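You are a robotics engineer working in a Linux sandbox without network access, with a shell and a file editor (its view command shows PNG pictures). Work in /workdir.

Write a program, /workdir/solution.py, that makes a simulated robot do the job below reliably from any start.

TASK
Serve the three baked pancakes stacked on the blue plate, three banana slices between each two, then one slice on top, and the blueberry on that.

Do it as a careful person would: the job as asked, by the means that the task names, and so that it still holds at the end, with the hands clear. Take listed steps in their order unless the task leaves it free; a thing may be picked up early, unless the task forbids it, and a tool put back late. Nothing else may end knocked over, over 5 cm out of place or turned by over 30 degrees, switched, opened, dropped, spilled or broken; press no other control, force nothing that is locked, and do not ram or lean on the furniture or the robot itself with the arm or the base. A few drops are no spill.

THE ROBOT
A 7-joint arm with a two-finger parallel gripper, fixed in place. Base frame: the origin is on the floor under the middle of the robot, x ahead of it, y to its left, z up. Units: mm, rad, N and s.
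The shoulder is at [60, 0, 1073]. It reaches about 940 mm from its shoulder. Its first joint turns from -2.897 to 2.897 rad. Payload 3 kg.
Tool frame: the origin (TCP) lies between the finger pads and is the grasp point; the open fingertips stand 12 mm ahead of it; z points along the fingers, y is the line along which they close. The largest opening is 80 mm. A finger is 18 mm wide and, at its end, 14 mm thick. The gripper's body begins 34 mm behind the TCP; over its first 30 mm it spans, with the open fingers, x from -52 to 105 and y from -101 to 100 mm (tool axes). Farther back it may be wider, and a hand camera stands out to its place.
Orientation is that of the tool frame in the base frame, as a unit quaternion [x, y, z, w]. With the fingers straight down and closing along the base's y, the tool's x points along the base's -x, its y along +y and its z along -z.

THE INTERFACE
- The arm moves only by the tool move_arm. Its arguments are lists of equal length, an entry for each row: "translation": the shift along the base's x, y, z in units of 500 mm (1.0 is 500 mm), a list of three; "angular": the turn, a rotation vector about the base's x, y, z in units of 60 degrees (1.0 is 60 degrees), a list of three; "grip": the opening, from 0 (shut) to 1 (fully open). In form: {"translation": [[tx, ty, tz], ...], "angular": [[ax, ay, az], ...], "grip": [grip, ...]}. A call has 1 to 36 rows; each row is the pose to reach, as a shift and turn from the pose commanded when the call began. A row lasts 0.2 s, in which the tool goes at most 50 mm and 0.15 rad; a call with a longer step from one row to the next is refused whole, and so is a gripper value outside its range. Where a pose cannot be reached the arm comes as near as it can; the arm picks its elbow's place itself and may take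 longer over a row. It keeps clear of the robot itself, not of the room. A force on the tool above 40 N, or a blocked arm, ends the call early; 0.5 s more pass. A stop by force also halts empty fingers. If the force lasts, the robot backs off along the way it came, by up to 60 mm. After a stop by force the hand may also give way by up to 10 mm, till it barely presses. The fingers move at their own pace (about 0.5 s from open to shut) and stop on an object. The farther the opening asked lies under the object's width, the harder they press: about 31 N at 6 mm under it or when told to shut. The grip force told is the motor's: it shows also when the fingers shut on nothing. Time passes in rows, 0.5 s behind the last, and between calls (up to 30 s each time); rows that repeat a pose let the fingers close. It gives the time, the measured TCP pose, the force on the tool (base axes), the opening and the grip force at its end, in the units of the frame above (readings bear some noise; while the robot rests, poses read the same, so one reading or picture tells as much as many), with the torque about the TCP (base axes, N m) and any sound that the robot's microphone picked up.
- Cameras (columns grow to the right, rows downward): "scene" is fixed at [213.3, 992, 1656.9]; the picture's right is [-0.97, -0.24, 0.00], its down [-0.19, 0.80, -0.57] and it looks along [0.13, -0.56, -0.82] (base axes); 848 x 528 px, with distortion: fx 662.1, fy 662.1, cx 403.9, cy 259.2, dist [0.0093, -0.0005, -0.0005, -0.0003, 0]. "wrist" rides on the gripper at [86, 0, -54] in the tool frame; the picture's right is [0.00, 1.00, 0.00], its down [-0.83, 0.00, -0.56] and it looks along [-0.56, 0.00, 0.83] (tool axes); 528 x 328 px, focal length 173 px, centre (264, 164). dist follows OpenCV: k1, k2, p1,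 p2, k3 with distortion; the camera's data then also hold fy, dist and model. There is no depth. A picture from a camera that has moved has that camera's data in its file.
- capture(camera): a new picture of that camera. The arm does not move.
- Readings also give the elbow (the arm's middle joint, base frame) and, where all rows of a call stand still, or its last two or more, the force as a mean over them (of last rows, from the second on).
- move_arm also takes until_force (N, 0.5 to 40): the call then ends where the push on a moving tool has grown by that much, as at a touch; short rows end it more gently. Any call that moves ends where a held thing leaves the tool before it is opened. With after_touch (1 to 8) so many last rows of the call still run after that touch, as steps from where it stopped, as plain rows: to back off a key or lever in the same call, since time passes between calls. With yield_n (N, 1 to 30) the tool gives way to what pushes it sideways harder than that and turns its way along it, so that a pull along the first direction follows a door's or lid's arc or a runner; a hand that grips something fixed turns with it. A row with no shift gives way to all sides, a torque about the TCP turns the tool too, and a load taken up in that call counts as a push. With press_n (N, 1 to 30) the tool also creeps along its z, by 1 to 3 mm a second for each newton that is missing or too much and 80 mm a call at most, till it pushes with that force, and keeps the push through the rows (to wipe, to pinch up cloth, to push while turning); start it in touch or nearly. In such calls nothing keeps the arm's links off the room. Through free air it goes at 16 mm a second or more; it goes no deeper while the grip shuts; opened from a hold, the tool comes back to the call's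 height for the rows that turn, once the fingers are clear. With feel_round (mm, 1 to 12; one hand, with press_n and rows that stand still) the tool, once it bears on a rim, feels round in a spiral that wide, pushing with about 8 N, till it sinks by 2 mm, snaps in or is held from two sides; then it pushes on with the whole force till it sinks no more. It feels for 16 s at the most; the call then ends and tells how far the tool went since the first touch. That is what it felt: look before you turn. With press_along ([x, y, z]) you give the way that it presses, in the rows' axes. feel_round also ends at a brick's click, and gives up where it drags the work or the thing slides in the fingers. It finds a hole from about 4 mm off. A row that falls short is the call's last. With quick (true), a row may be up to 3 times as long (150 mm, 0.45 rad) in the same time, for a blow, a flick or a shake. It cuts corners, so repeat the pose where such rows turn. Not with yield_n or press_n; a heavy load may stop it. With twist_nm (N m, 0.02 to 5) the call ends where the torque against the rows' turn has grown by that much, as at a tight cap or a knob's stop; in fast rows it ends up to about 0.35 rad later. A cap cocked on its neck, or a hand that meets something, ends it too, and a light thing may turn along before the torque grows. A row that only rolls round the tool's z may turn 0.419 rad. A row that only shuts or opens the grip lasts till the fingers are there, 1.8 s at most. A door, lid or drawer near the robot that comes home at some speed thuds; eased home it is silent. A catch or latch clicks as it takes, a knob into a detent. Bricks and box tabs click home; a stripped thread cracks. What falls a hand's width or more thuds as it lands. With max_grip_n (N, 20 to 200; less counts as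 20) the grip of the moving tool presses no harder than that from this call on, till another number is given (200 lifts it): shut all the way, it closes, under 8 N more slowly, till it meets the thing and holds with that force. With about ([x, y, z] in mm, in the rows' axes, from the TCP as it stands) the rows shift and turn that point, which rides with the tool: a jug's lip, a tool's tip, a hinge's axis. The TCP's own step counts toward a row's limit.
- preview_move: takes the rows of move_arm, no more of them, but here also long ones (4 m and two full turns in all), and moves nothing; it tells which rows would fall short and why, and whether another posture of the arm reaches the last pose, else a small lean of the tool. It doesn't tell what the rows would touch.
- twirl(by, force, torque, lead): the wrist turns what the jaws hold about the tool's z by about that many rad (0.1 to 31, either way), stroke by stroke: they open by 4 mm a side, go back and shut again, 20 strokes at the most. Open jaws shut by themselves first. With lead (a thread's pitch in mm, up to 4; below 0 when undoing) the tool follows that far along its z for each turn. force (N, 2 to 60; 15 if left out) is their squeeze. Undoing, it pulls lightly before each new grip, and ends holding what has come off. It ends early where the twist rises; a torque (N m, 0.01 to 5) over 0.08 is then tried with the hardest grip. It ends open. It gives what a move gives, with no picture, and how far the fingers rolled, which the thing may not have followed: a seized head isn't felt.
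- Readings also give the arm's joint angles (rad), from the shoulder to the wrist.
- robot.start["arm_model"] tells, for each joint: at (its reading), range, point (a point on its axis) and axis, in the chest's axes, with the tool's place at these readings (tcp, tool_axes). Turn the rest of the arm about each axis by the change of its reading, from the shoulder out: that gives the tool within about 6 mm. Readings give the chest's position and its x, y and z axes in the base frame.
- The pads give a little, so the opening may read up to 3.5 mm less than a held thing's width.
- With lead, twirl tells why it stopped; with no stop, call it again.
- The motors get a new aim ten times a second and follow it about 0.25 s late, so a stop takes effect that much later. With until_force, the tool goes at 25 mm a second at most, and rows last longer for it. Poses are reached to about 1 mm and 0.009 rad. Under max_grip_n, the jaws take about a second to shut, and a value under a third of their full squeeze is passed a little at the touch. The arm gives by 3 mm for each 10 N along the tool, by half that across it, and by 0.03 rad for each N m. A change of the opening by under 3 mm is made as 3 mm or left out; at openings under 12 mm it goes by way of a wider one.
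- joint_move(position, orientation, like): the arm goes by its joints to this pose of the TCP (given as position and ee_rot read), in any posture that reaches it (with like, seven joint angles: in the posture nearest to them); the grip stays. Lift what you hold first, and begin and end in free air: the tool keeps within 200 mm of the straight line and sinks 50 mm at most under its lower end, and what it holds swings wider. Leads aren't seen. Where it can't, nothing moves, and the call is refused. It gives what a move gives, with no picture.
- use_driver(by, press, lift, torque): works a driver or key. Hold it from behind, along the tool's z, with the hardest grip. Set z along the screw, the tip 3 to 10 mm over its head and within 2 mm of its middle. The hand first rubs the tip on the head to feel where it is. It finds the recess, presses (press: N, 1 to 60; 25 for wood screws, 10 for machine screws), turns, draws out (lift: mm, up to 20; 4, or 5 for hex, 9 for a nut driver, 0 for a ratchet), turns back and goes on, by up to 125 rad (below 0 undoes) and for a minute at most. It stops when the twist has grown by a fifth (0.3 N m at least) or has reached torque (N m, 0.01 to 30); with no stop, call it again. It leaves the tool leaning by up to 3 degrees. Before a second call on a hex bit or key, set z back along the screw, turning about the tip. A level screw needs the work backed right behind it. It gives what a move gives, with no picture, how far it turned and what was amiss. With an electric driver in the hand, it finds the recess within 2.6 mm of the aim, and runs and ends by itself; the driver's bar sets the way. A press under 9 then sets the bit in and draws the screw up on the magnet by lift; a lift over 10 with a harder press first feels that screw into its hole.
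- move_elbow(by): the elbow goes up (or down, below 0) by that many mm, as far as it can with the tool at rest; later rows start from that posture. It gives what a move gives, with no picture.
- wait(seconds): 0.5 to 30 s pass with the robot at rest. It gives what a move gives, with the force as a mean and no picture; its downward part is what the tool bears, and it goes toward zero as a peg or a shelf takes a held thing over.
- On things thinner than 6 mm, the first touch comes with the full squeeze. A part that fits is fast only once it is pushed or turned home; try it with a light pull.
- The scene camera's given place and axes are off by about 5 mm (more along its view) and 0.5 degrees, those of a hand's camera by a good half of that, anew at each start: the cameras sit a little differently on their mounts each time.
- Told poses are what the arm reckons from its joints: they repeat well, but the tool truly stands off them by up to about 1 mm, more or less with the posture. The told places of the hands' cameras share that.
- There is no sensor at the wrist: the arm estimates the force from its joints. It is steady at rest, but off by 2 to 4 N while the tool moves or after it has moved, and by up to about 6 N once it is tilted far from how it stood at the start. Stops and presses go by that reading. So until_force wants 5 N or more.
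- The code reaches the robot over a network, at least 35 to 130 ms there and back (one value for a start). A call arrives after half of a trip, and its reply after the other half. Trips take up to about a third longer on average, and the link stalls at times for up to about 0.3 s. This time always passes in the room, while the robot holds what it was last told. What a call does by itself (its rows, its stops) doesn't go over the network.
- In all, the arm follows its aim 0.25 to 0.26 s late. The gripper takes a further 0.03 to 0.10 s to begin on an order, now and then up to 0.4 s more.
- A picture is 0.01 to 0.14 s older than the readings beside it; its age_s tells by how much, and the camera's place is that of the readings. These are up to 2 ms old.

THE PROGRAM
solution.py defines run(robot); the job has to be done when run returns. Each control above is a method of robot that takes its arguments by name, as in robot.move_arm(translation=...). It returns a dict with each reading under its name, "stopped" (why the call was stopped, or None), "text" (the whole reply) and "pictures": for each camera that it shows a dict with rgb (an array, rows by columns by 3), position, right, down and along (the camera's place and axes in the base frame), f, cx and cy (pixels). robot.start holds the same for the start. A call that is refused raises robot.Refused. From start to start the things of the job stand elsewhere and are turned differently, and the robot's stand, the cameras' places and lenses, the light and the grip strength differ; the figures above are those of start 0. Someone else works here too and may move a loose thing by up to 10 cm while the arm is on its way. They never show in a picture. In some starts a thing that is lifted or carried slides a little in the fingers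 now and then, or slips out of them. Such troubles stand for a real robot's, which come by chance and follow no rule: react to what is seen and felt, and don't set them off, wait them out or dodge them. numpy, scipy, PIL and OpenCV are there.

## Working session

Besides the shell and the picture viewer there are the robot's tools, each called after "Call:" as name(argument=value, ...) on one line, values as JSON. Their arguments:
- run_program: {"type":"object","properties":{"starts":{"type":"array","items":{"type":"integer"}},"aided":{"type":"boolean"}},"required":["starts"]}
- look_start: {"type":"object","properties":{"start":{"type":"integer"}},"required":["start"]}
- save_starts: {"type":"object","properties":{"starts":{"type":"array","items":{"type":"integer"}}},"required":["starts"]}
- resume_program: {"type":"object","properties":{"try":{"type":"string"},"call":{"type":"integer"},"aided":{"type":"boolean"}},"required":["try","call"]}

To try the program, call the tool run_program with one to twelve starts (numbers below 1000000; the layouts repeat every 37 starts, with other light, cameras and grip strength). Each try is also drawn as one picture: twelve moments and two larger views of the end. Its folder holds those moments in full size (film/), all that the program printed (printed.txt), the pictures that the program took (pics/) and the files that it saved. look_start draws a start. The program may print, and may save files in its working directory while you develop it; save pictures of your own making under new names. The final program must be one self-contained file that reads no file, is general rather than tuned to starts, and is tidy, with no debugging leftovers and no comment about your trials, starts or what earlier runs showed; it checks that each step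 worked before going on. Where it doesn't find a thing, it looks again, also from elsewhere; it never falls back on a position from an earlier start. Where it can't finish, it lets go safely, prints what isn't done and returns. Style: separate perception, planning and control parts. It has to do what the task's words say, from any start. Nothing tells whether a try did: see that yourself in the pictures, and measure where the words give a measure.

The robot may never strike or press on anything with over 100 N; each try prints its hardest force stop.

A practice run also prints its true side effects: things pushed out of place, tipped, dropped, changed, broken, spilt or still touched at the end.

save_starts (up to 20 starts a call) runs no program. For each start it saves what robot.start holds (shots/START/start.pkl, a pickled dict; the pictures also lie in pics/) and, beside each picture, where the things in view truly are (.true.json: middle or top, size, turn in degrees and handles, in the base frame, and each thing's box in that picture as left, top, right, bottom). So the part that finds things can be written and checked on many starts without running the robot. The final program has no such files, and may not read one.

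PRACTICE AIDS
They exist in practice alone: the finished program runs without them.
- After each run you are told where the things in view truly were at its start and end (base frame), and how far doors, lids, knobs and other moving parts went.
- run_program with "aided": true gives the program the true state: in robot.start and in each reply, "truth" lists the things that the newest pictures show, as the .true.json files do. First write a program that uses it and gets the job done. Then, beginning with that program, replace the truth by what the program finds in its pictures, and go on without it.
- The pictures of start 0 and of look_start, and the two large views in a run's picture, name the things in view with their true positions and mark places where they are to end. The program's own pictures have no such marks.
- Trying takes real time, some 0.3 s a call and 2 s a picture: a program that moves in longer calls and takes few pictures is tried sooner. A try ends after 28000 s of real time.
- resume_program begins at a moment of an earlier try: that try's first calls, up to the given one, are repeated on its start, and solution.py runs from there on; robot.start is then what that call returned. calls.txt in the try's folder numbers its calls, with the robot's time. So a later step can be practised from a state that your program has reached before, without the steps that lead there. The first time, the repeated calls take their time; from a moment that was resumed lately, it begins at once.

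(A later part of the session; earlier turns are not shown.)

```bash
cd /workdir && cat src/d_arm.py
```

```text
# ======================================================================================
# Control
# ======================================================================================

class Trouble(Exception):
    """A step did not go as planned."""


class Slipped(Trouble):
    """The robot reports that a held thing left the fingers."""


def between(first, second, t):
    return Pose(first.p + (second.p - first.p) * t, rotation(turn_between(first.R, second.R) * t) @ first.R,
                first.opening + (second.opening - first.opening) * t)


def rows_along(poses, step, turn):
    """Rows that lead smoothly from the first of these poses through the others, starting and ending slowly."""
    lengths = [max(np.linalg.norm(b.p - a.p) / step, np.linalg.norm(turn_between(a.R, b.R)) / turn, 1e-6)
               for a, b in zip(poses, poses[1:])]
    marks = np.r_[0, np.cumsum(lengths)]
    if marks[-1] < 1e-3 and poses[0].opening == poses[-1].opening:
        return []
    t = np.linspace(0, 1, int(np.ceil(1.3 * marks[-1])) + 1)[1:]
    rows = []
    for mark in marks[-1] * (0.4 * t + 0.6 * t * t * (3 - 2 * t)):
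        k = min(np.searchsorted(marks, mark) - 1, len(lengths) - 1)
        rows.append(between(poses[k], poses[k + 1], (mark - marks[k]) / lengths[k]))
    return rows


def turns_to(rows, start):
    """The rotation vectors from the start to each row, running on past half a turn."""
    turns = [np.zeros(3)]
    for row in rows:
        short = turn_between(start.R, row.R)
        long = short * (1 - 2 * np.pi / max(np.linalg.norm(short), 1e-9))
        turns.append(min((short, long), key=lambda turn: np.linalg.norm(turn - turns[-1])))
    return turns[1:]


class Arm:
    """Moves the tool through poses given in the base frame, and checks that it got there."""
    MOST_ROWS = 36

    def __init__(self, robot):
        self.robot = robot
        self.reading = robot.start
        self.pose = self.measured()

    def measured(self):
        return Pose(np.array(self.reading["position"], float), Rotation.from_quat(self.reading["ee_rot"]).as_matrix(),
                    self.reading["gripper_width"])

    def arguments(self, rows):
        return dict(translation=[((row.p - self.pose.p) / 500).tolist() for row in rows],
                    angular=[(turn / (60 * DEG)).tolist() for turn in turns_to(rows, self.pose)],
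                    grip=[float(np.clip(row.opening / OPEN, 0, 1)) for row in rows])

    def reaches(self, poses):
        """Whether the arm can go through these poses, one after the other."""
        picks = np.unique(np.linspace(0, len(poses) - 1, self.MOST_ROWS).round().astype(int))
        try:
            return "would fall short" not in self.robot.preview_move(**self.arguments([poses[k] for k in picks]))
        except self.robot.Refused:
            return False

    def run(self, rows, releasing=False):
        """One row each 0.2 s. While the jaws are meant to release a thing, its leaving them is no trouble."""
        while rows:
            part = rows[:self.MOST_ROWS]
            self.reading = self.robot.move_arm(**self.arguments(part))
            stop = self.reading["stopped"]
            if not stop and not any(key.startswith("out of reach") for key in self.reading):
                self.pose, rows = part[-1], rows[len(part):]
                continue
            now = self.measured()
            done = int(np.argmin([np.linalg.norm(row.p - now.p) + abs(row.opening - now.opening) for row in part]))
            self.pose = now._replace(opening=part[done].opening)
            if not stop or "left the tool" not in stop:
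                raise Trouble(stop or "a pose was out of reach")
            if not releasing:
                raise Slipped(stop)
            rows = rows[min(done + 1, len(part)):] or rows[-1:]

    def move(self, *poses, step=45.0, releasing=False):
        self.run(rows_along([self.pose, *poses], step, 0.14), releasing)

    def travel(self, legs, step=45.0, turn=0.14, releasing=False):
        """Goes along the legs, slowing down between them, and comes to rest."""
        rows, start = [], self.pose
        for leg in legs:
            rows += rows_along([start, *leg], step, turn)
            start = leg[-1]
        self.run(rows + [start] * 2, releasing)

    def raise_elbow(self):
        """The elbow sinks in long turns, which brings the wrist near to straight."""
        try:
            self.reading = self.robot.move_elbow(by=400)
        except self.robot.Refused:
            pass

    def open_to(self, opening):
        self.run([self.pose._replace(opening=opening)], releasing=True)

    def close_to(self, least):
        """Shuts the jaws to within a millimetre over this opening; they go by whole millimetres from where they are."""
        now = self.reading["gripper_width"]
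        self.open_to(now - np.floor(now - least) + 0.3)
        self.pose = self.pose._replace(opening=max(self.pose.opening, self.reading["gripper_width"]))


class Cameras:
    """Takes pictures and makes views of them."""

    def __init__(self, arm):
        self.arm = arm
        pictures, tool = arm.reading["pictures"], arm.measured()
        self.greys = {camera: grey_of(picture) for camera, picture in pictures.items()}
        self.offset = tool.R.T @ (pictures["wrist"]["position"] - tool.p)
        self.axes = tool.R.T @ axes_of(pictures["wrist"])
        self.mount_error = np.zeros(6)

    def picture(self, camera):
        return self.arm.robot.capture(camera=camera)["pictures"][camera]

    def scene(self):
        return View(self.picture("scene"), self.greys["scene"])

    def wrist(self):
        picture = self.picture("wrist")
        R = axes_of(picture) @ self.axes.T
        tool = Pose(picture["position"] - R @ self.offset, R, self.arm.reading["gripper_width"])
        return View(picture, self.greys["wrist"], tool).mounted(self.mount_error)
```

```bash
cd /workdir && sed -n 1,260p src/e_job.py
```

```text
# ======================================================================================
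# The job
# ======================================================================================

PANCAKES = 3
MOST_ROUNDS = 30        # the job takes eleven steps; the rest is for troubles
MOST_SETBACKS = 8       # troubles in a row
WORK_AREA, WORK_REACH = np.array([400.0, 450.0, TABLE_Z]), 620.0
LOOKOUTS = [at_height(SHOULDER + 620 * heading(turn * DEG), TABLE_Z) for turn in (50, 15, 85)]
FRUIT_OPENINGS = {"slice": (42.0, 29.6), "berry": (30.0, 15.0)}     # round the piece, and holding it


class Observer:
    """Looks at the table and keeps the world up to date."""

    def __init__(self, arm):
        self.arm, self.cameras, self.world = arm, Cameras(arm), World()
        self.served = 0             # pancakes on the plate
        self.setbacks = 0           # since the last step that worked; each one leads to another way of looking and trying

    def look_down(self, target, distance, behind=0.0, spin=None):
        """A view from the hand, with its camera at about this turn from straight outward, or else as is handy."""
        if spin is None and self.setbacks > 1:
            spin = (130 + 100 * (self.setbacks % 3)) * DEG
        wish = (to_polar(self.arm.pose)[3], 1.0) if spin is None else (bearing(target) + spin, 3.0)
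        for pose in view_poses(target, distance, behind, *wish)[:24]:
            legs = route(self.arm.pose, pose, self.world)
            if self.arm.reaches(sum(legs, [])):
                self.arm.travel(legs)
                self.arm.raise_elbow()
                return self.cameras.wrist()
        raise Trouble("the camera can't be brought over the place")

    def wide_views(self):
        """Views of the whole table: from the fixed camera, then also from the hand at several places."""
        yield self.cameras.scene()
        for lookout in LOOKOUTS:
            yield self.look_down(lookout, 340, 60)
            yield self.cameras.scene()

    def roughly(self, name, spot):
        """What spot(view) gives in the first view of the whole table that shows the thing."""
        for view in self.wide_views():
            found = spot(view)
            if found:
                return found
        raise Trouble(f"no {name} found")

    def rough_plate(self):
        return self.roughly("plate", lambda view: candidates(view, PLATE, WORK_AREA + UP * PLATE.height, WORK_REACH))[0]

    def expect(self, kind, middle, tolerance, view=None):
        """The middle of a thing as the wrist camera sees it now; it has to be about where it is thought to be."""
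        view = view or self.cameras.wrist()
        sighting = sight(view, kind, middle, max(tolerance + 1, 5), 2.0 if kind is PLATE else 0.01)
        if not convincing(sighting, 0.06 if kind is PLATE else 0.3, 0.4) or apart(sighting.middle, middle) > tolerance:
            raise Trouble(f"the {kind.name} is not where it was expected")
        return at_height(sighting.middle, middle[2])

    def off_stack(self, place):
        return self.world.stack is None or apart(place, self.world.stack) > PANCAKE_R

    def survey(self):
        """Finds the plate and the fruit, and from them how the wrist camera sits on its mount."""
        world = self.world
        self.cameras.mount_error = np.zeros(6)
        world.plate = self.rough_plate()
        world.board = self.roughly("board", lambda view: find_board(view, WORK_AREA, WORK_REACH))
        plate_view, plate = self.look_at_plate(height_doubt=6.0)
        around = at_height(world.board.xy, BOARD_Z + SLICE_H)
        views = [self.look_down(around, 170, 35, spin * DEG) for spin in (130, 240, 340)]
        error = mount_error(views, [find(view, SLICE, around, 170) for view in views], plate_view, plate)
        if error is None:
            raise Trouble("the views of the slices don't agree")
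        self.cameras.mount_error = error
        for view in views:
            self.note_fruit(view.mounted(error), around)
        self.look_for_fruit(around)

    def note_fruit(self, view, around, reach=190):
        """Takes the loose fruit within reach of a place to be what this view shows there."""
        world = self.world
        if world.board is None or outside(world.board, around) < 0:
            world.board = find_board(view, around) or world.board

        def pieces(kind, known):
            seen = find_loose(view, kind, around, reach, world.ground)
            seen = [middle for middle in seen if not world.behind_stack(middle, view.position)]
            unseen = [middle for middle in known if apart(middle, around) > reach - 20 or world.behind_stack(middle, view.position)
                      or share_of(view, "open", middle + ring(8) * kind.radius) < 0.99]
            return seen + [middle for middle in unseen if all(apart(middle, other) > SLICE_R for other in seen)]

        world.slices = pieces(SLICE, world.slices)
        known = [] if world.berry is None else [world.berry]
        world.berry = min(pieces(BERRY, known), key=lambda middle: apart(middle, (known + [around])[0]), default=None)

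    def search_fruit(self, kind):
        """Looks for a loose piece of fruit: on the board, round the stack, and wherever else one seems to lie."""
        world = self.world

        def places():
            yield at_height(world.board.xy, BOARD_Z)
            yield from (world.plate + PLATE_R * heading(bearing(world.plate) + turn * DEG) for turn in (180, 60, -60))
            for view in self.wide_views():
                yield from candidates(view, kind, at_height(WORK_AREA, TABLE_Z + kind.height), WORK_REACH, 0.4)[:4]

        for place in places():
            if self.off_stack(place) and apart(place, SHOULDER) < 900:
                self.look_for_fruit(place)
            if world.slices if kind is SLICE else world.berry is not None:
                return
        raise Trouble(f"no {kind.name} found")

    def look_for_fruit(self, around):
        self.note_fruit(self.look_down(at_height(around, BOARD_Z), 220, 35), around)

    def look_at_rack(self):
        """Finds the pancakes that are still on the rack, and the rack, on which two looks have to agree."""
        world = self.world

        def unserved(places):
            return [place for place in places if apart(place, world.plate) > PLATE_R]

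        def anywhere(view):
            return unserved(candidates(view, PANCAKE, at_height(WORK_AREA, RACK_Z + RIM_R), WORK_REACH))

        racks, confirmed = [world.rack] if world.rack else [], False
        for spin in [None, *np.array([240, 330, 150, 280, 200]) * DEG]:
            world.pancakes = world.pancakes or self.roughly("pancake", anywhere)
            around = at_height(np.mean(world.pancakes, axis=0), RACK_Z + RIM_R)
            around = (around + 3 * at_height(world.rack.xy, around[2])) / 4 if world.rack else around
            view = self.look_down(around, 220, 30, spin)
            world.pancakes, rack = unserved(find(view, PANCAKE, around, 260)), find_rack(view, around)
            if rack is None:
                continue
            confirmed = any(same_rack(rack, other) for other in racks)
            world.rack, racks = rack, racks + [rack]
            world.pancakes = [middle for middle in world.pancakes if outside(rack, middle) < 0]
            if confirmed and len(world.pancakes) >= PANCAKES - self.served:
                return
        if not confirmed or not world.pancakes:
            raise Trouble("the rack with the pancakes was not found")

    def move_plate(self, middle):
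        """Takes note that the plate stands here, with all that is on it."""
        world = self.world
        shift = at_height(middle - world.plate, 0.0)
        world.plate, world.layer = world.plate + shift, [top + shift for top in world.layer]
        world.stack = None if world.stack is None else world.stack + shift

    def look_at_plate(self, height_doubt=2.0):
        """A view from straight over the plate, and the plate's middle as it shows there."""
        world = self.world
        for _ in range(4):
            top = next_seat(world)
            view = self.look_down(top, 165)
            plates = find(view, PLATE, world.plate, 130, 0.5, height_doubt)
            self.move_plate(plates[0] if plates else self.rough_plate())
            if plates and apart(next_seat(world), top) < 20:
                return view, plates[0]
        raise Trouble("the plate was not found")

    def note_top(self, view):
        """Sees where the top pancake lies, and the fruit on and beside it."""
        world = self.world
        middles = find(view, PANCAKE, world.stack - UP * RIM_R, 80, 0.78, 3.0)
        if not middles:
            raise Trouble("the top pancake doesn't lie flat on the stack")
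        world.stack = at_height(middles[0], world.stack[2])
        world.layer = find(view, SLICE, world.stack + UP * SLICE_H, PANCAKE_R)
        self.note_fruit(view, world.plate, PLATE_R + 20)

    def note_crown(self, view):
        """Whether the berry sits in the middle of the top slice; if it lies elsewhere on the stack, takes note of that."""
        world = self.world
        high, low = (find(view, BERRY, world.stack + UP * (rise + BERRY.height), PANCAKE_R) for rise in (SLICE_H, 0.0))
        if high and not world.layer:
            sighting = sight(view, SLICE, at_height(high[0], world.stack[2] + SLICE_H))
            world.layer = [sighting.middle] if convincing(sighting) else []
        offset = min([apart(berry, top) for berry, top in product(high, world.layer)], default=np.inf)
        if offset < SLICE_R or low:
            world.berry = high[0] if offset < SLICE_R else low[0]
        elif world.berry is not None and not self.off_stack(world.berry):
            world.berry = None
        return offset < SLICE_R / 2


class Server(Observer):
    """Builds the stack step by step; after a trouble it puts back what it holds, looks again and goes on."""

    def __init__(self, robot):
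        super().__init__(Arm(robot))
        self.seats = None           # for the slices on the top pancake, counted from its middle
        self.back_out = None        # how to get the hand empty and into free air from where it is
        self.lost_at = None         # where a piece of fruit was missed or lost
        self.aim = None             # where the top pancake is meant to lie, counted from the plate's middle
        self.pushes_left = 0        # for bringing it there; the plate may slide along instead
        self.crowned = False        # whether the berry is in its place

    def go(self, goal, load=None, **pace):
        self.arm.travel(route(self.arm.pose, goal, self.world, load), **pace)

    def carry(self, goal, load, check, **pace):
        """Goes to the goal with a load; the check looks at the load on arrival, and whenever it seems to have slipped."""
        for _ in range(8):
            try:
                self.go(goal, load, **pace)
                return check(self.cameras.wrist())
            except Slipped:
                check(self.cameras.wrist())
        raise Trouble("the load keeps slipping")

    # ---- pancakes

    def reachable_grip(self, middle, ways):
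        """The best grip that the arm can get to; after setbacks, one from another direction."""
        best = list({grip.azimuth: grip for grip in ways[::-1]}.values())
        best.sort(key=lambda grip: grip.cost)
        skipped = self.setbacks % min(len(best), 4)
        for grip in (best[skipped:] + best[:skipped])[:8]:
            front, under, lifting = scoop(middle, grip)
            if self.arm.reaches(sum(route(self.arm.pose, shifted(front, UP * 60), self.world), []) + [front, under, lifting[-1]]):
                return grip
        return best[skipped]

    def follow_pancake(self, middle, way=np.zeros(3)):
        """Where a pancake on the rack lies now; it may have gone along this way."""
        seen = self.expect(PANCAKE, middle + way / 2, np.linalg.norm(way) / 2 + 5)
        self.world.pancakes = self.world.without(middle).pancakes + [seen]
        return seen

    def reach_under(self, middle, grip):
        """Slides a finger under a pancake's overhang and draws it out for a deep hold; gives where it is then, and the grip."""
        arm, world = self.arm, self.world
        self.go(shifted(scoop(middle, grip).front, UP * 60))
        arm.raise_elbow()
        from_above, middle = middle, self.follow_pancake(middle)
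        world.rack = world.rack._replace(xy=world.rack.xy + (middle - from_above)[:2])
        front, under, _ = scoop(middle, grip)
        arm.move(front, step=25)
        self.expect(PANCAKE, middle, 4)
        self.back_out = lambda: arm.move(shifted(arm.pose, front.p - under.p), step=10)
        arm.move(under, step=8)
        for draws_left in (3, 2, 1, 0):
            middle = self.follow_pancake(middle)
            way = draw_way(middle, grip, world.rack)
            if np.linalg.norm(way) > 2.5:
                start = arm.pose
                arm.travel([[shifted(start, by)] for by in (UP * DRAW_LIFT, UP * DRAW_LIFT + way, way)], step=4)
                middle = self.follow_pancake(middle, way)
            deeper = grips(middle, world, [grip.azimuth], to_draw=False)
            if not deeper:
                break
            grip = deeper[0]
            arm.move(scoop(middle, grip).under, step=6)
            can_draw = draws_left and np.linalg.norm(draw_way(middle, grip, world.rack)) > 2.5
            if depth_of(grip) < (35 if can_draw else 41):
                return middle, grip
```

```bash
cd /workdir && sed -n 260,520p src/e_job.py; cat dev/spy.py; cat dev/sum.py
```

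```text
                return middle, grip
        raise Trouble("the finger doesn't get far enough under the pancake")

    def take_pancake(self, middle, grip):
        """Tips a pancake up on the finger under it, shuts the jaws round it and lifts it; gives the hold."""
        arm = self.arm
        front, under, lifting = scoop(middle, grip)
        rising = lifting + [lifting[-1]._replace(opening=opening) for opening in np.linspace(OPEN, 18, 15)]

        def let_down():
            arm.run(rising[::-1], releasing=True)
            arm.move(front, step=10)

        def put_back():
            self.go(shifted(wedged, UP * 35), held_points(hold), step=30, turn=0.1, releasing=True)
            arm.move(wedged, step=8, releasing=True)
            let_down()

        arm.run(rising, releasing=True)
        self.back_out = let_down
        hold = see_hold(self.cameras.wrist(), expected_hold(grip))
        if hold is None or hold.middle[2] > 38.5:
            raise Trouble("the pancake doesn't lie deep enough between the jaws")
        arm.close_to(WEDGE)
        if arm.pose.opening > WEDGE + 2:
            raise Trouble("more than the pancake is between the jaws")
        wedged, hold = arm.pose, hold._replace(opening=arm.pose.opening)
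        self.back_out, self.world = put_back, self.world.without(middle)
        arm.move(shifted(wedged, UP * 35), step=10, releasing=True)
        return self.check_hold(self.cameras.wrist(), hold)

    def check_hold(self, view, hold):
        hold = see_hold(view, hold)
        if hold is None:
            self.back_out = None
            raise Trouble("the pancake is not in the jaws")
        return hold

    def follow_plate(self, view):
        """Whether the plate has been moved; if so, takes note of where it is now."""
        try:
            self.expect(PLATE, self.world.plate, 5, view)
            return False
        except Trouble:
            for other in (view, self.cameras.scene()):
                for guess in candidates(other, PLATE, self.world.plate, 130, 0.35):
                    sighting = sight(view, PLATE, guess, 20, 1.0)
                    if convincing(sighting, 0.2):
                        self.move_plate(sighting.middle)
                        return True
            raise

    def note_served(self):
        """Takes note that another pancake lies on the stack."""
        world, seat = self.world, next_seat(self.world)
        world.stack, world.layer = seat + UP * PANCAKE_H, []
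        self.served, self.seats, self.aim, self.pushes_left = self.served + 1, None, seat - world.plate, 2

    def lay_pancake(self, hold):
        arm = self.arm
        for _ in range(4):
            azimuths = lay_azimuths(hold, self.world)
            if not azimuths:
                raise Trouble("the hand has no room to lay the pancake down")
            for height, pace in ((60, 30), (0, 15)):
                plan = laying(hold, azimuths[0], self.world)
                view, hold = self.carry(shifted(plan.above, UP * height), held_points(hold),
                                        lambda view: (view, self.check_hold(view, hold)), step=pace, turn=0.1)
                if self.follow_plate(view) or laying(hold, azimuths[0], self.world) is None:
                    break
            else:
                break
        else:
            raise Trouble("the plate doesn't stay in its place")
        plan = laying(hold, azimuths[0], self.world)
        arm.move(plan.above, step=10, releasing=True)
        arm.move(plan.touch, step=5, releasing=True)
        self.back_out = lambda: arm.move(*plan.leaving, step=10, releasing=True)
        self.note_served()
        arm.run(plan.lowering, releasing=True)
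        arm.run(plan.leaving[:-1], releasing=True)
        self.back_out = None
        arm.move(plan.leaving[-1], step=25, releasing=True)

    def push_pancake(self, middle, way):
        poses = pushing(middle, way, self.world)
        if poses is None:
            raise Trouble("the hand has no room to push the pancake")
        self.go(shifted(poses[0], UP * 40))
        self.expect(*((PANCAKE, middle) if self.off_stack(middle) else (PLATE, self.world.plate)), 5)
        self.arm.move(poses[0], step=12)
        self.arm.move(*poses[1:], step=8, releasing=True)
        self.arm.move(poses[-2], shifted(poses[-2], UP * 40), step=15, releasing=True)

    def serve_pancake(self):
        """Serves the next pancake; if none can be gripped, pushes one to the rack's edge."""
        self.look_at_rack()
        middle, ways = next_pancake(self.world)
        if ways:
            self.lay_pancake(self.take_pancake(*self.reach_under(middle, self.reachable_grip(middle, ways))))
            return
        push = way_to_edge(self.world)
        if push is None:
            raise Trouble("no pancake is within reach of a finger")
        self.push_pancake(*push)

    def way_to_centre(self):
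        """How a bare top pancake has to be pushed to lie well in the plate's hollow or on the slices; None if it does."""
        way = at_height(self.world.plate + self.aim - self.world.stack, 0.0)
        if self.world.layer or not self.pushes_left or np.linalg.norm(way) < (23 if self.served == 1 else 12):
            return None
        return way if self.served > 1 else way - 10 * unit(way)

    def centre_pancake(self):
        self.push_pancake(self.world.stack - UP * RIM_R, self.way_to_centre())
        self.pushes_left -= 1

    # ---- fruit

    def move_fruit(self, kind, middle, seat):
        """Takes a piece of fruit and sets it down with its underside on the seat."""
        arm, rest = self.arm, self.world.without(middle)
        wide, shut = FRUIT_OPENINGS[kind.name]
        self.lost_at = middle
        grip = fruit_grip(middle - UP * kind.height, seat, wide, rest, (-25 - self.setbacks % 3 * 75) * DEG)
        if grip is None:
            raise Trouble(f"the hand has no room at the {kind.name}")
        stance, take_spin, put_spin = grip
        self.go(shifted(fruit_pose(middle - UP * kind.height, stance, take_spin, wide), UP * 60))
        middle = self.expect(kind, middle, 6)
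        take = fruit_pose(middle - UP * kind.height, stance, take_spin, wide)
        arm.move(shifted(take, UP * 22), step=25)
        self.expect(kind, middle, 3.5)
        arm.move(take, step=10)
        self.expect(kind, middle, 3.5)
        arm.close_to(shut)
        held = take.R.T @ (middle - take.p)
        load = held + ring(8) * kind.radius + [0, 0, kind.height]

        def set_down(pose):
            arm.move(shifted(pose, UP * 0.5)._replace(opening=arm.pose.opening), step=8, releasing=True)
            self.back_out = None
            arm.open_to(wide - 2)
            arm.move(shifted(arm.pose, UP * 30), step=20, releasing=True)

        def put_back():
            self.go(shifted(take, UP * 25)._replace(opening=arm.pose.opening), load, releasing=True)
            set_down(take)

        def check(view):
            if not any(shows_at(view, kind, placed(held, view.tool) - UP * sunk) for sunk in (1, 6)):
                self.back_out, self.lost_at = None, view.tool.p
                raise Trouble(f"the {kind.name} is not in the jaws")
            return view

        self.back_out, self.world = put_back, rest
        self.carry(shifted(arm.pose, UP * 25), load, check, step=15)
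        put = fruit_pose(seat, stance, put_spin, arm.pose.opening)
        self.expect(PLATE, self.world.plate, 5, self.carry(shifted(put, UP * 25), load, check, step=40))
        set_down(put)
        self.lost_at = None

    def free_seats(self):
        """The seats on the top pancake that still want a slice, and the slices on it that are on no seat."""
        world = self.world
        if self.seats is None and self.served == PANCAKES:
            self.seats = [np.zeros(3)]
        elif self.seats is None:
            self.seats = slice_seats(world)
        seats = [world.stack + offset for offset in self.seats]
        return ([seat for seat in seats if all(apart(seat, top) > 7 for top in world.layer)],
                [top for top in world.layer if all(apart(seat, top) > 7 for seat in seats)])

    def serve_slice(self):
        seats, strays = self.free_seats()
        if strays:
            top, seat = min(product(strays, seats), key=lambda pair: apart(*pair))
        else:
            if not self.world.slices:
                self.search_fruit(SLICE)
            slices = sorted(self.world.slices, key=lambda top: apart(top, self.world.plate))
            top, seat = slices[self.setbacks // 2 % len(slices)], seats[0]
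        self.move_fruit(SLICE, top, seat)

    def serve_berry(self):
        if self.world.berry is None:
            self.search_fruit(BERRY)
        self.move_fruit(BERRY, self.world.berry, self.world.layer[0])
        self.world.berry = self.world.layer[0] + UP * BERRY.height

    # ---- the whole

    def look_at_stack(self):
        """Sees how far the stack has got; a pancake that was lost on the way may have landed on it."""
        view = self.look_at_plate()[0]
        missing = self.served + len(self.world.pancakes) < PANCAKES
        if missing and find(view, PANCAKE, next_seat(self.world) + UP * RIM_R, 80, 0.78, 3.0):
            self.note_served()
        if self.served:
            self.note_top(view)
        self.crowned = self.served == PANCAKES and self.note_crown(view)

    def next_step(self):
        """What is to be done next; None when all is done."""
        if self.served and self.way_to_centre() is not None:
            return self.centre_pancake
        if self.served and self.free_seats()[0]:
            return self.serve_slice
        if self.served < PANCAKES:
            return self.serve_pancake
        return None if self.crowned else self.serve_berry

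    def free_hand(self):
        """Puts back what the hand holds and lifts it clear."""
        back_out, self.back_out = self.back_out, None
        try:
            if back_out:
                back_out()
            self.arm.move(shifted(self.arm.pose, UP * 45), step=20, releasing=True)
        except (Trouble, self.arm.robot.Refused) as trouble:
            print(f"While backing out: {trouble}.")

    def work(self):
        """Whether the stack is complete at the end."""
        surveyed = False
        for _ in range(MOST_ROUNDS):
            try:
                if not surveyed:
                    self.survey()
                    surveyed = True
                if self.lost_at is not None:
                    place, self.lost_at = self.lost_at, None
                    self.look_for_fruit(place)
                self.look_at_stack()
                step = self.next_step()
                if step is None:
                    return True
                step()
                self.setbacks = 0
            except (Trouble, self.arm.robot.Refused) as trouble:
                self.setbacks += 1
                print(f"At {self.arm.reading['time_s']:.0f} s: {trouble}. Looking again.")
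                self.free_hand()
                if self.setbacks == MOST_SETBACKS:
                    break
        return False


def run(robot):
    server = Server(robot)
    if server.work():
        print("Done: three pancakes, three slices between each two, and a slice and the berry on top.")
    else:
        print(f"Not done: {server.served} of {PANCAKES} pancakes are on the plate, "
              f"with {len(server.world.layer)} slices on the top one and no berry on them.")

import pickle as _pk
np.set_printoptions(precision=1,suppress=True,linewidth=170)
_LOG=[]; _S={}
def _truth(name): return [t for t in _S.get('T',[]) if t['name']==name]
def _near(name,p):
    L=_truth(name)
    if not L: return np.full(3,np.nan),None
    t=min(L,key=lambda t:np.linalg.norm(np.array(t['centre'])-p)); return np.array(t['centre'],float),t.get('tilt')
def _picture(self,camera):
    import sys
    o=self.arm.robot.capture(camera=camera); T=o.get('truth',[]); _S['T']=T if isinstance(T,list) else T['things']
    f=sys._getframe(2); names=[]
    while f and len(names)<4: names.append(f.f_code.co_name); f=f.f_back
    s=_S['server']
    _LOG.append(dict(tag='/'.join(names),cam=camera,truth=_S['T'],pose=tuple(self.arm.measured()),q=self.arm.reading['joint angles'],t=self.arm.reading['time_s'],err=self.mount_error,served=s.served,
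        world={k:(tuple(v) if isinstance(v,Rect) else v) for k,v in vars(s.world).items()}))
    _pk.dump(_LOG,open('log.pkl','wb'))
    return o['pictures'][camera]
Cameras.picture=_picture
_init=Server.__init__
def _init2(self,robot): _S['server']=self; _init(self,robot)
Server.__init__=_init2
_reach=Arm.reaches
def _reach2(self,poses):
    picks=np.unique(np.linspace(0,len(poses)-1,36).round().astype(int))
    try: r=self.robot.preview_move(**self.arguments([poses[k] for k in picks]))
    except self.robot.Refused as e: _note('refused',e); return False
    if 'would fall short' in r: _note('short',len(picks),str(r['would fall short'])[:260])
    return 'would fall short' not in r
Arm.reaches=_reach2
def _note(*a):
    print(*a,file=open('notes.txt','a'))
_take=Server.take_pancake
def _take2(self,m,g):
    _note('t%d'%self.arm.reading['time_s'],'grip p%.0f D%.0f a%.0f/%.0f gap%.1f'%(g.pitch/DEG,wrap(g.azimuth-bearing(m))/DEG,g.ahead,g.aside,finger_gap(m,g,self.world.rack,False)),'err',m-_near('baked pancake',m)[0])
    h=_take(self,m,g); p=self.arm.measured(); _note('   held',h.middle,'true',p.R.T@(_near('baked pancake',p.p+p.R@h.middle)[0]-p.p),'w',p.opening); return h
Server.take_pancake=_take2
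_laying=laying
def laying(h,az,w):
    p=_laying(h,az,w); _S['lay']=(h,az,next_seat(w),p); return p
_stack=Server.look_at_stack
def _stack2(self):
    _stack(self)
    if self.served>_S.get('served',0):
        _S['served']=self.served; h,az,seat,p=_S['lay']; c,t=_near('baked pancake',seat+UP*6); Rz=rotation(-UP*az)
        _note('   LAID',self.served,'D%.0f pitch %.0f'%(wrap(az-bearing(seat))/DEG,np.arcsin(-p.touch.R[2,2])/DEG),'hold',h.middle,'seen',Rz@(self.world.stack-UP*12-seat),'true',Rz@(c-UP*6-seat),t)
Server.look_at_stack=_stack2
_survey=Server.survey
def _survey2(self):
    _survey(self); e=self.cameras.mount_error; w=self.world
    _note('mount',e[:3],e[3:]/DEG,'slices',len(w.slices),'berry',w.berry is not None,'err',np.mean([s-_near('banana slice',s)[0] for s in w.slices],0)[:2])
Server.survey=_survey2
_close=Arm.close_to
def _close2(self,least):
    _close(self,least); _S.setdefault('closes',[]).append('%.1f/%.1f'%(self.reading['gripper_width'],self.reading['gripper_force']))
    open('closes.txt','w').write(' '.join(_S['closes']))
Arm.close_to=_close2
_elbow=Arm.raise_elbow
def _elbow2(self):
    q=self.reading['joint angles']; t=self.reading['time_s']; _elbow(self); m=self.measured()
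    print('%.0f %.1f'%(t,self.reading['time_s']-t),q,self.reading['joint angles'],m.p-self.pose.p,self.reading['stopped'],file=open('elbow.txt','a'))
Arm.raise_elbow=_elbow2
import sys,glob,re
for r in sorted(glob.glob('/workdir/runs/'+sys.argv[1])):
    N=open(r+'/notes.txt').read(); out=[]
    for l in N.splitlines():
        if ' grip ' in l: out.append('\n  '+' '.join(l.split()[2:5]))
        elif 'held' in l: out.append('z%s/%s'%tuple(x.split()[-1] for x in re.findall(r'\[(.*?)\]',l)))
        elif 'LAID' in l: out.append(' '.join(l.split()[2:5]).replace('pitch ','p')+' '+' '.join(re.findall(r'\[(.*?)\]',l)[-1].split()[:2])+' t'+l.split()[-1])
        elif 'mount' not in l: out.append(l[:60])
    print(r.split('/')[-1],' '.join(out).replace('\n ',' |'))
```

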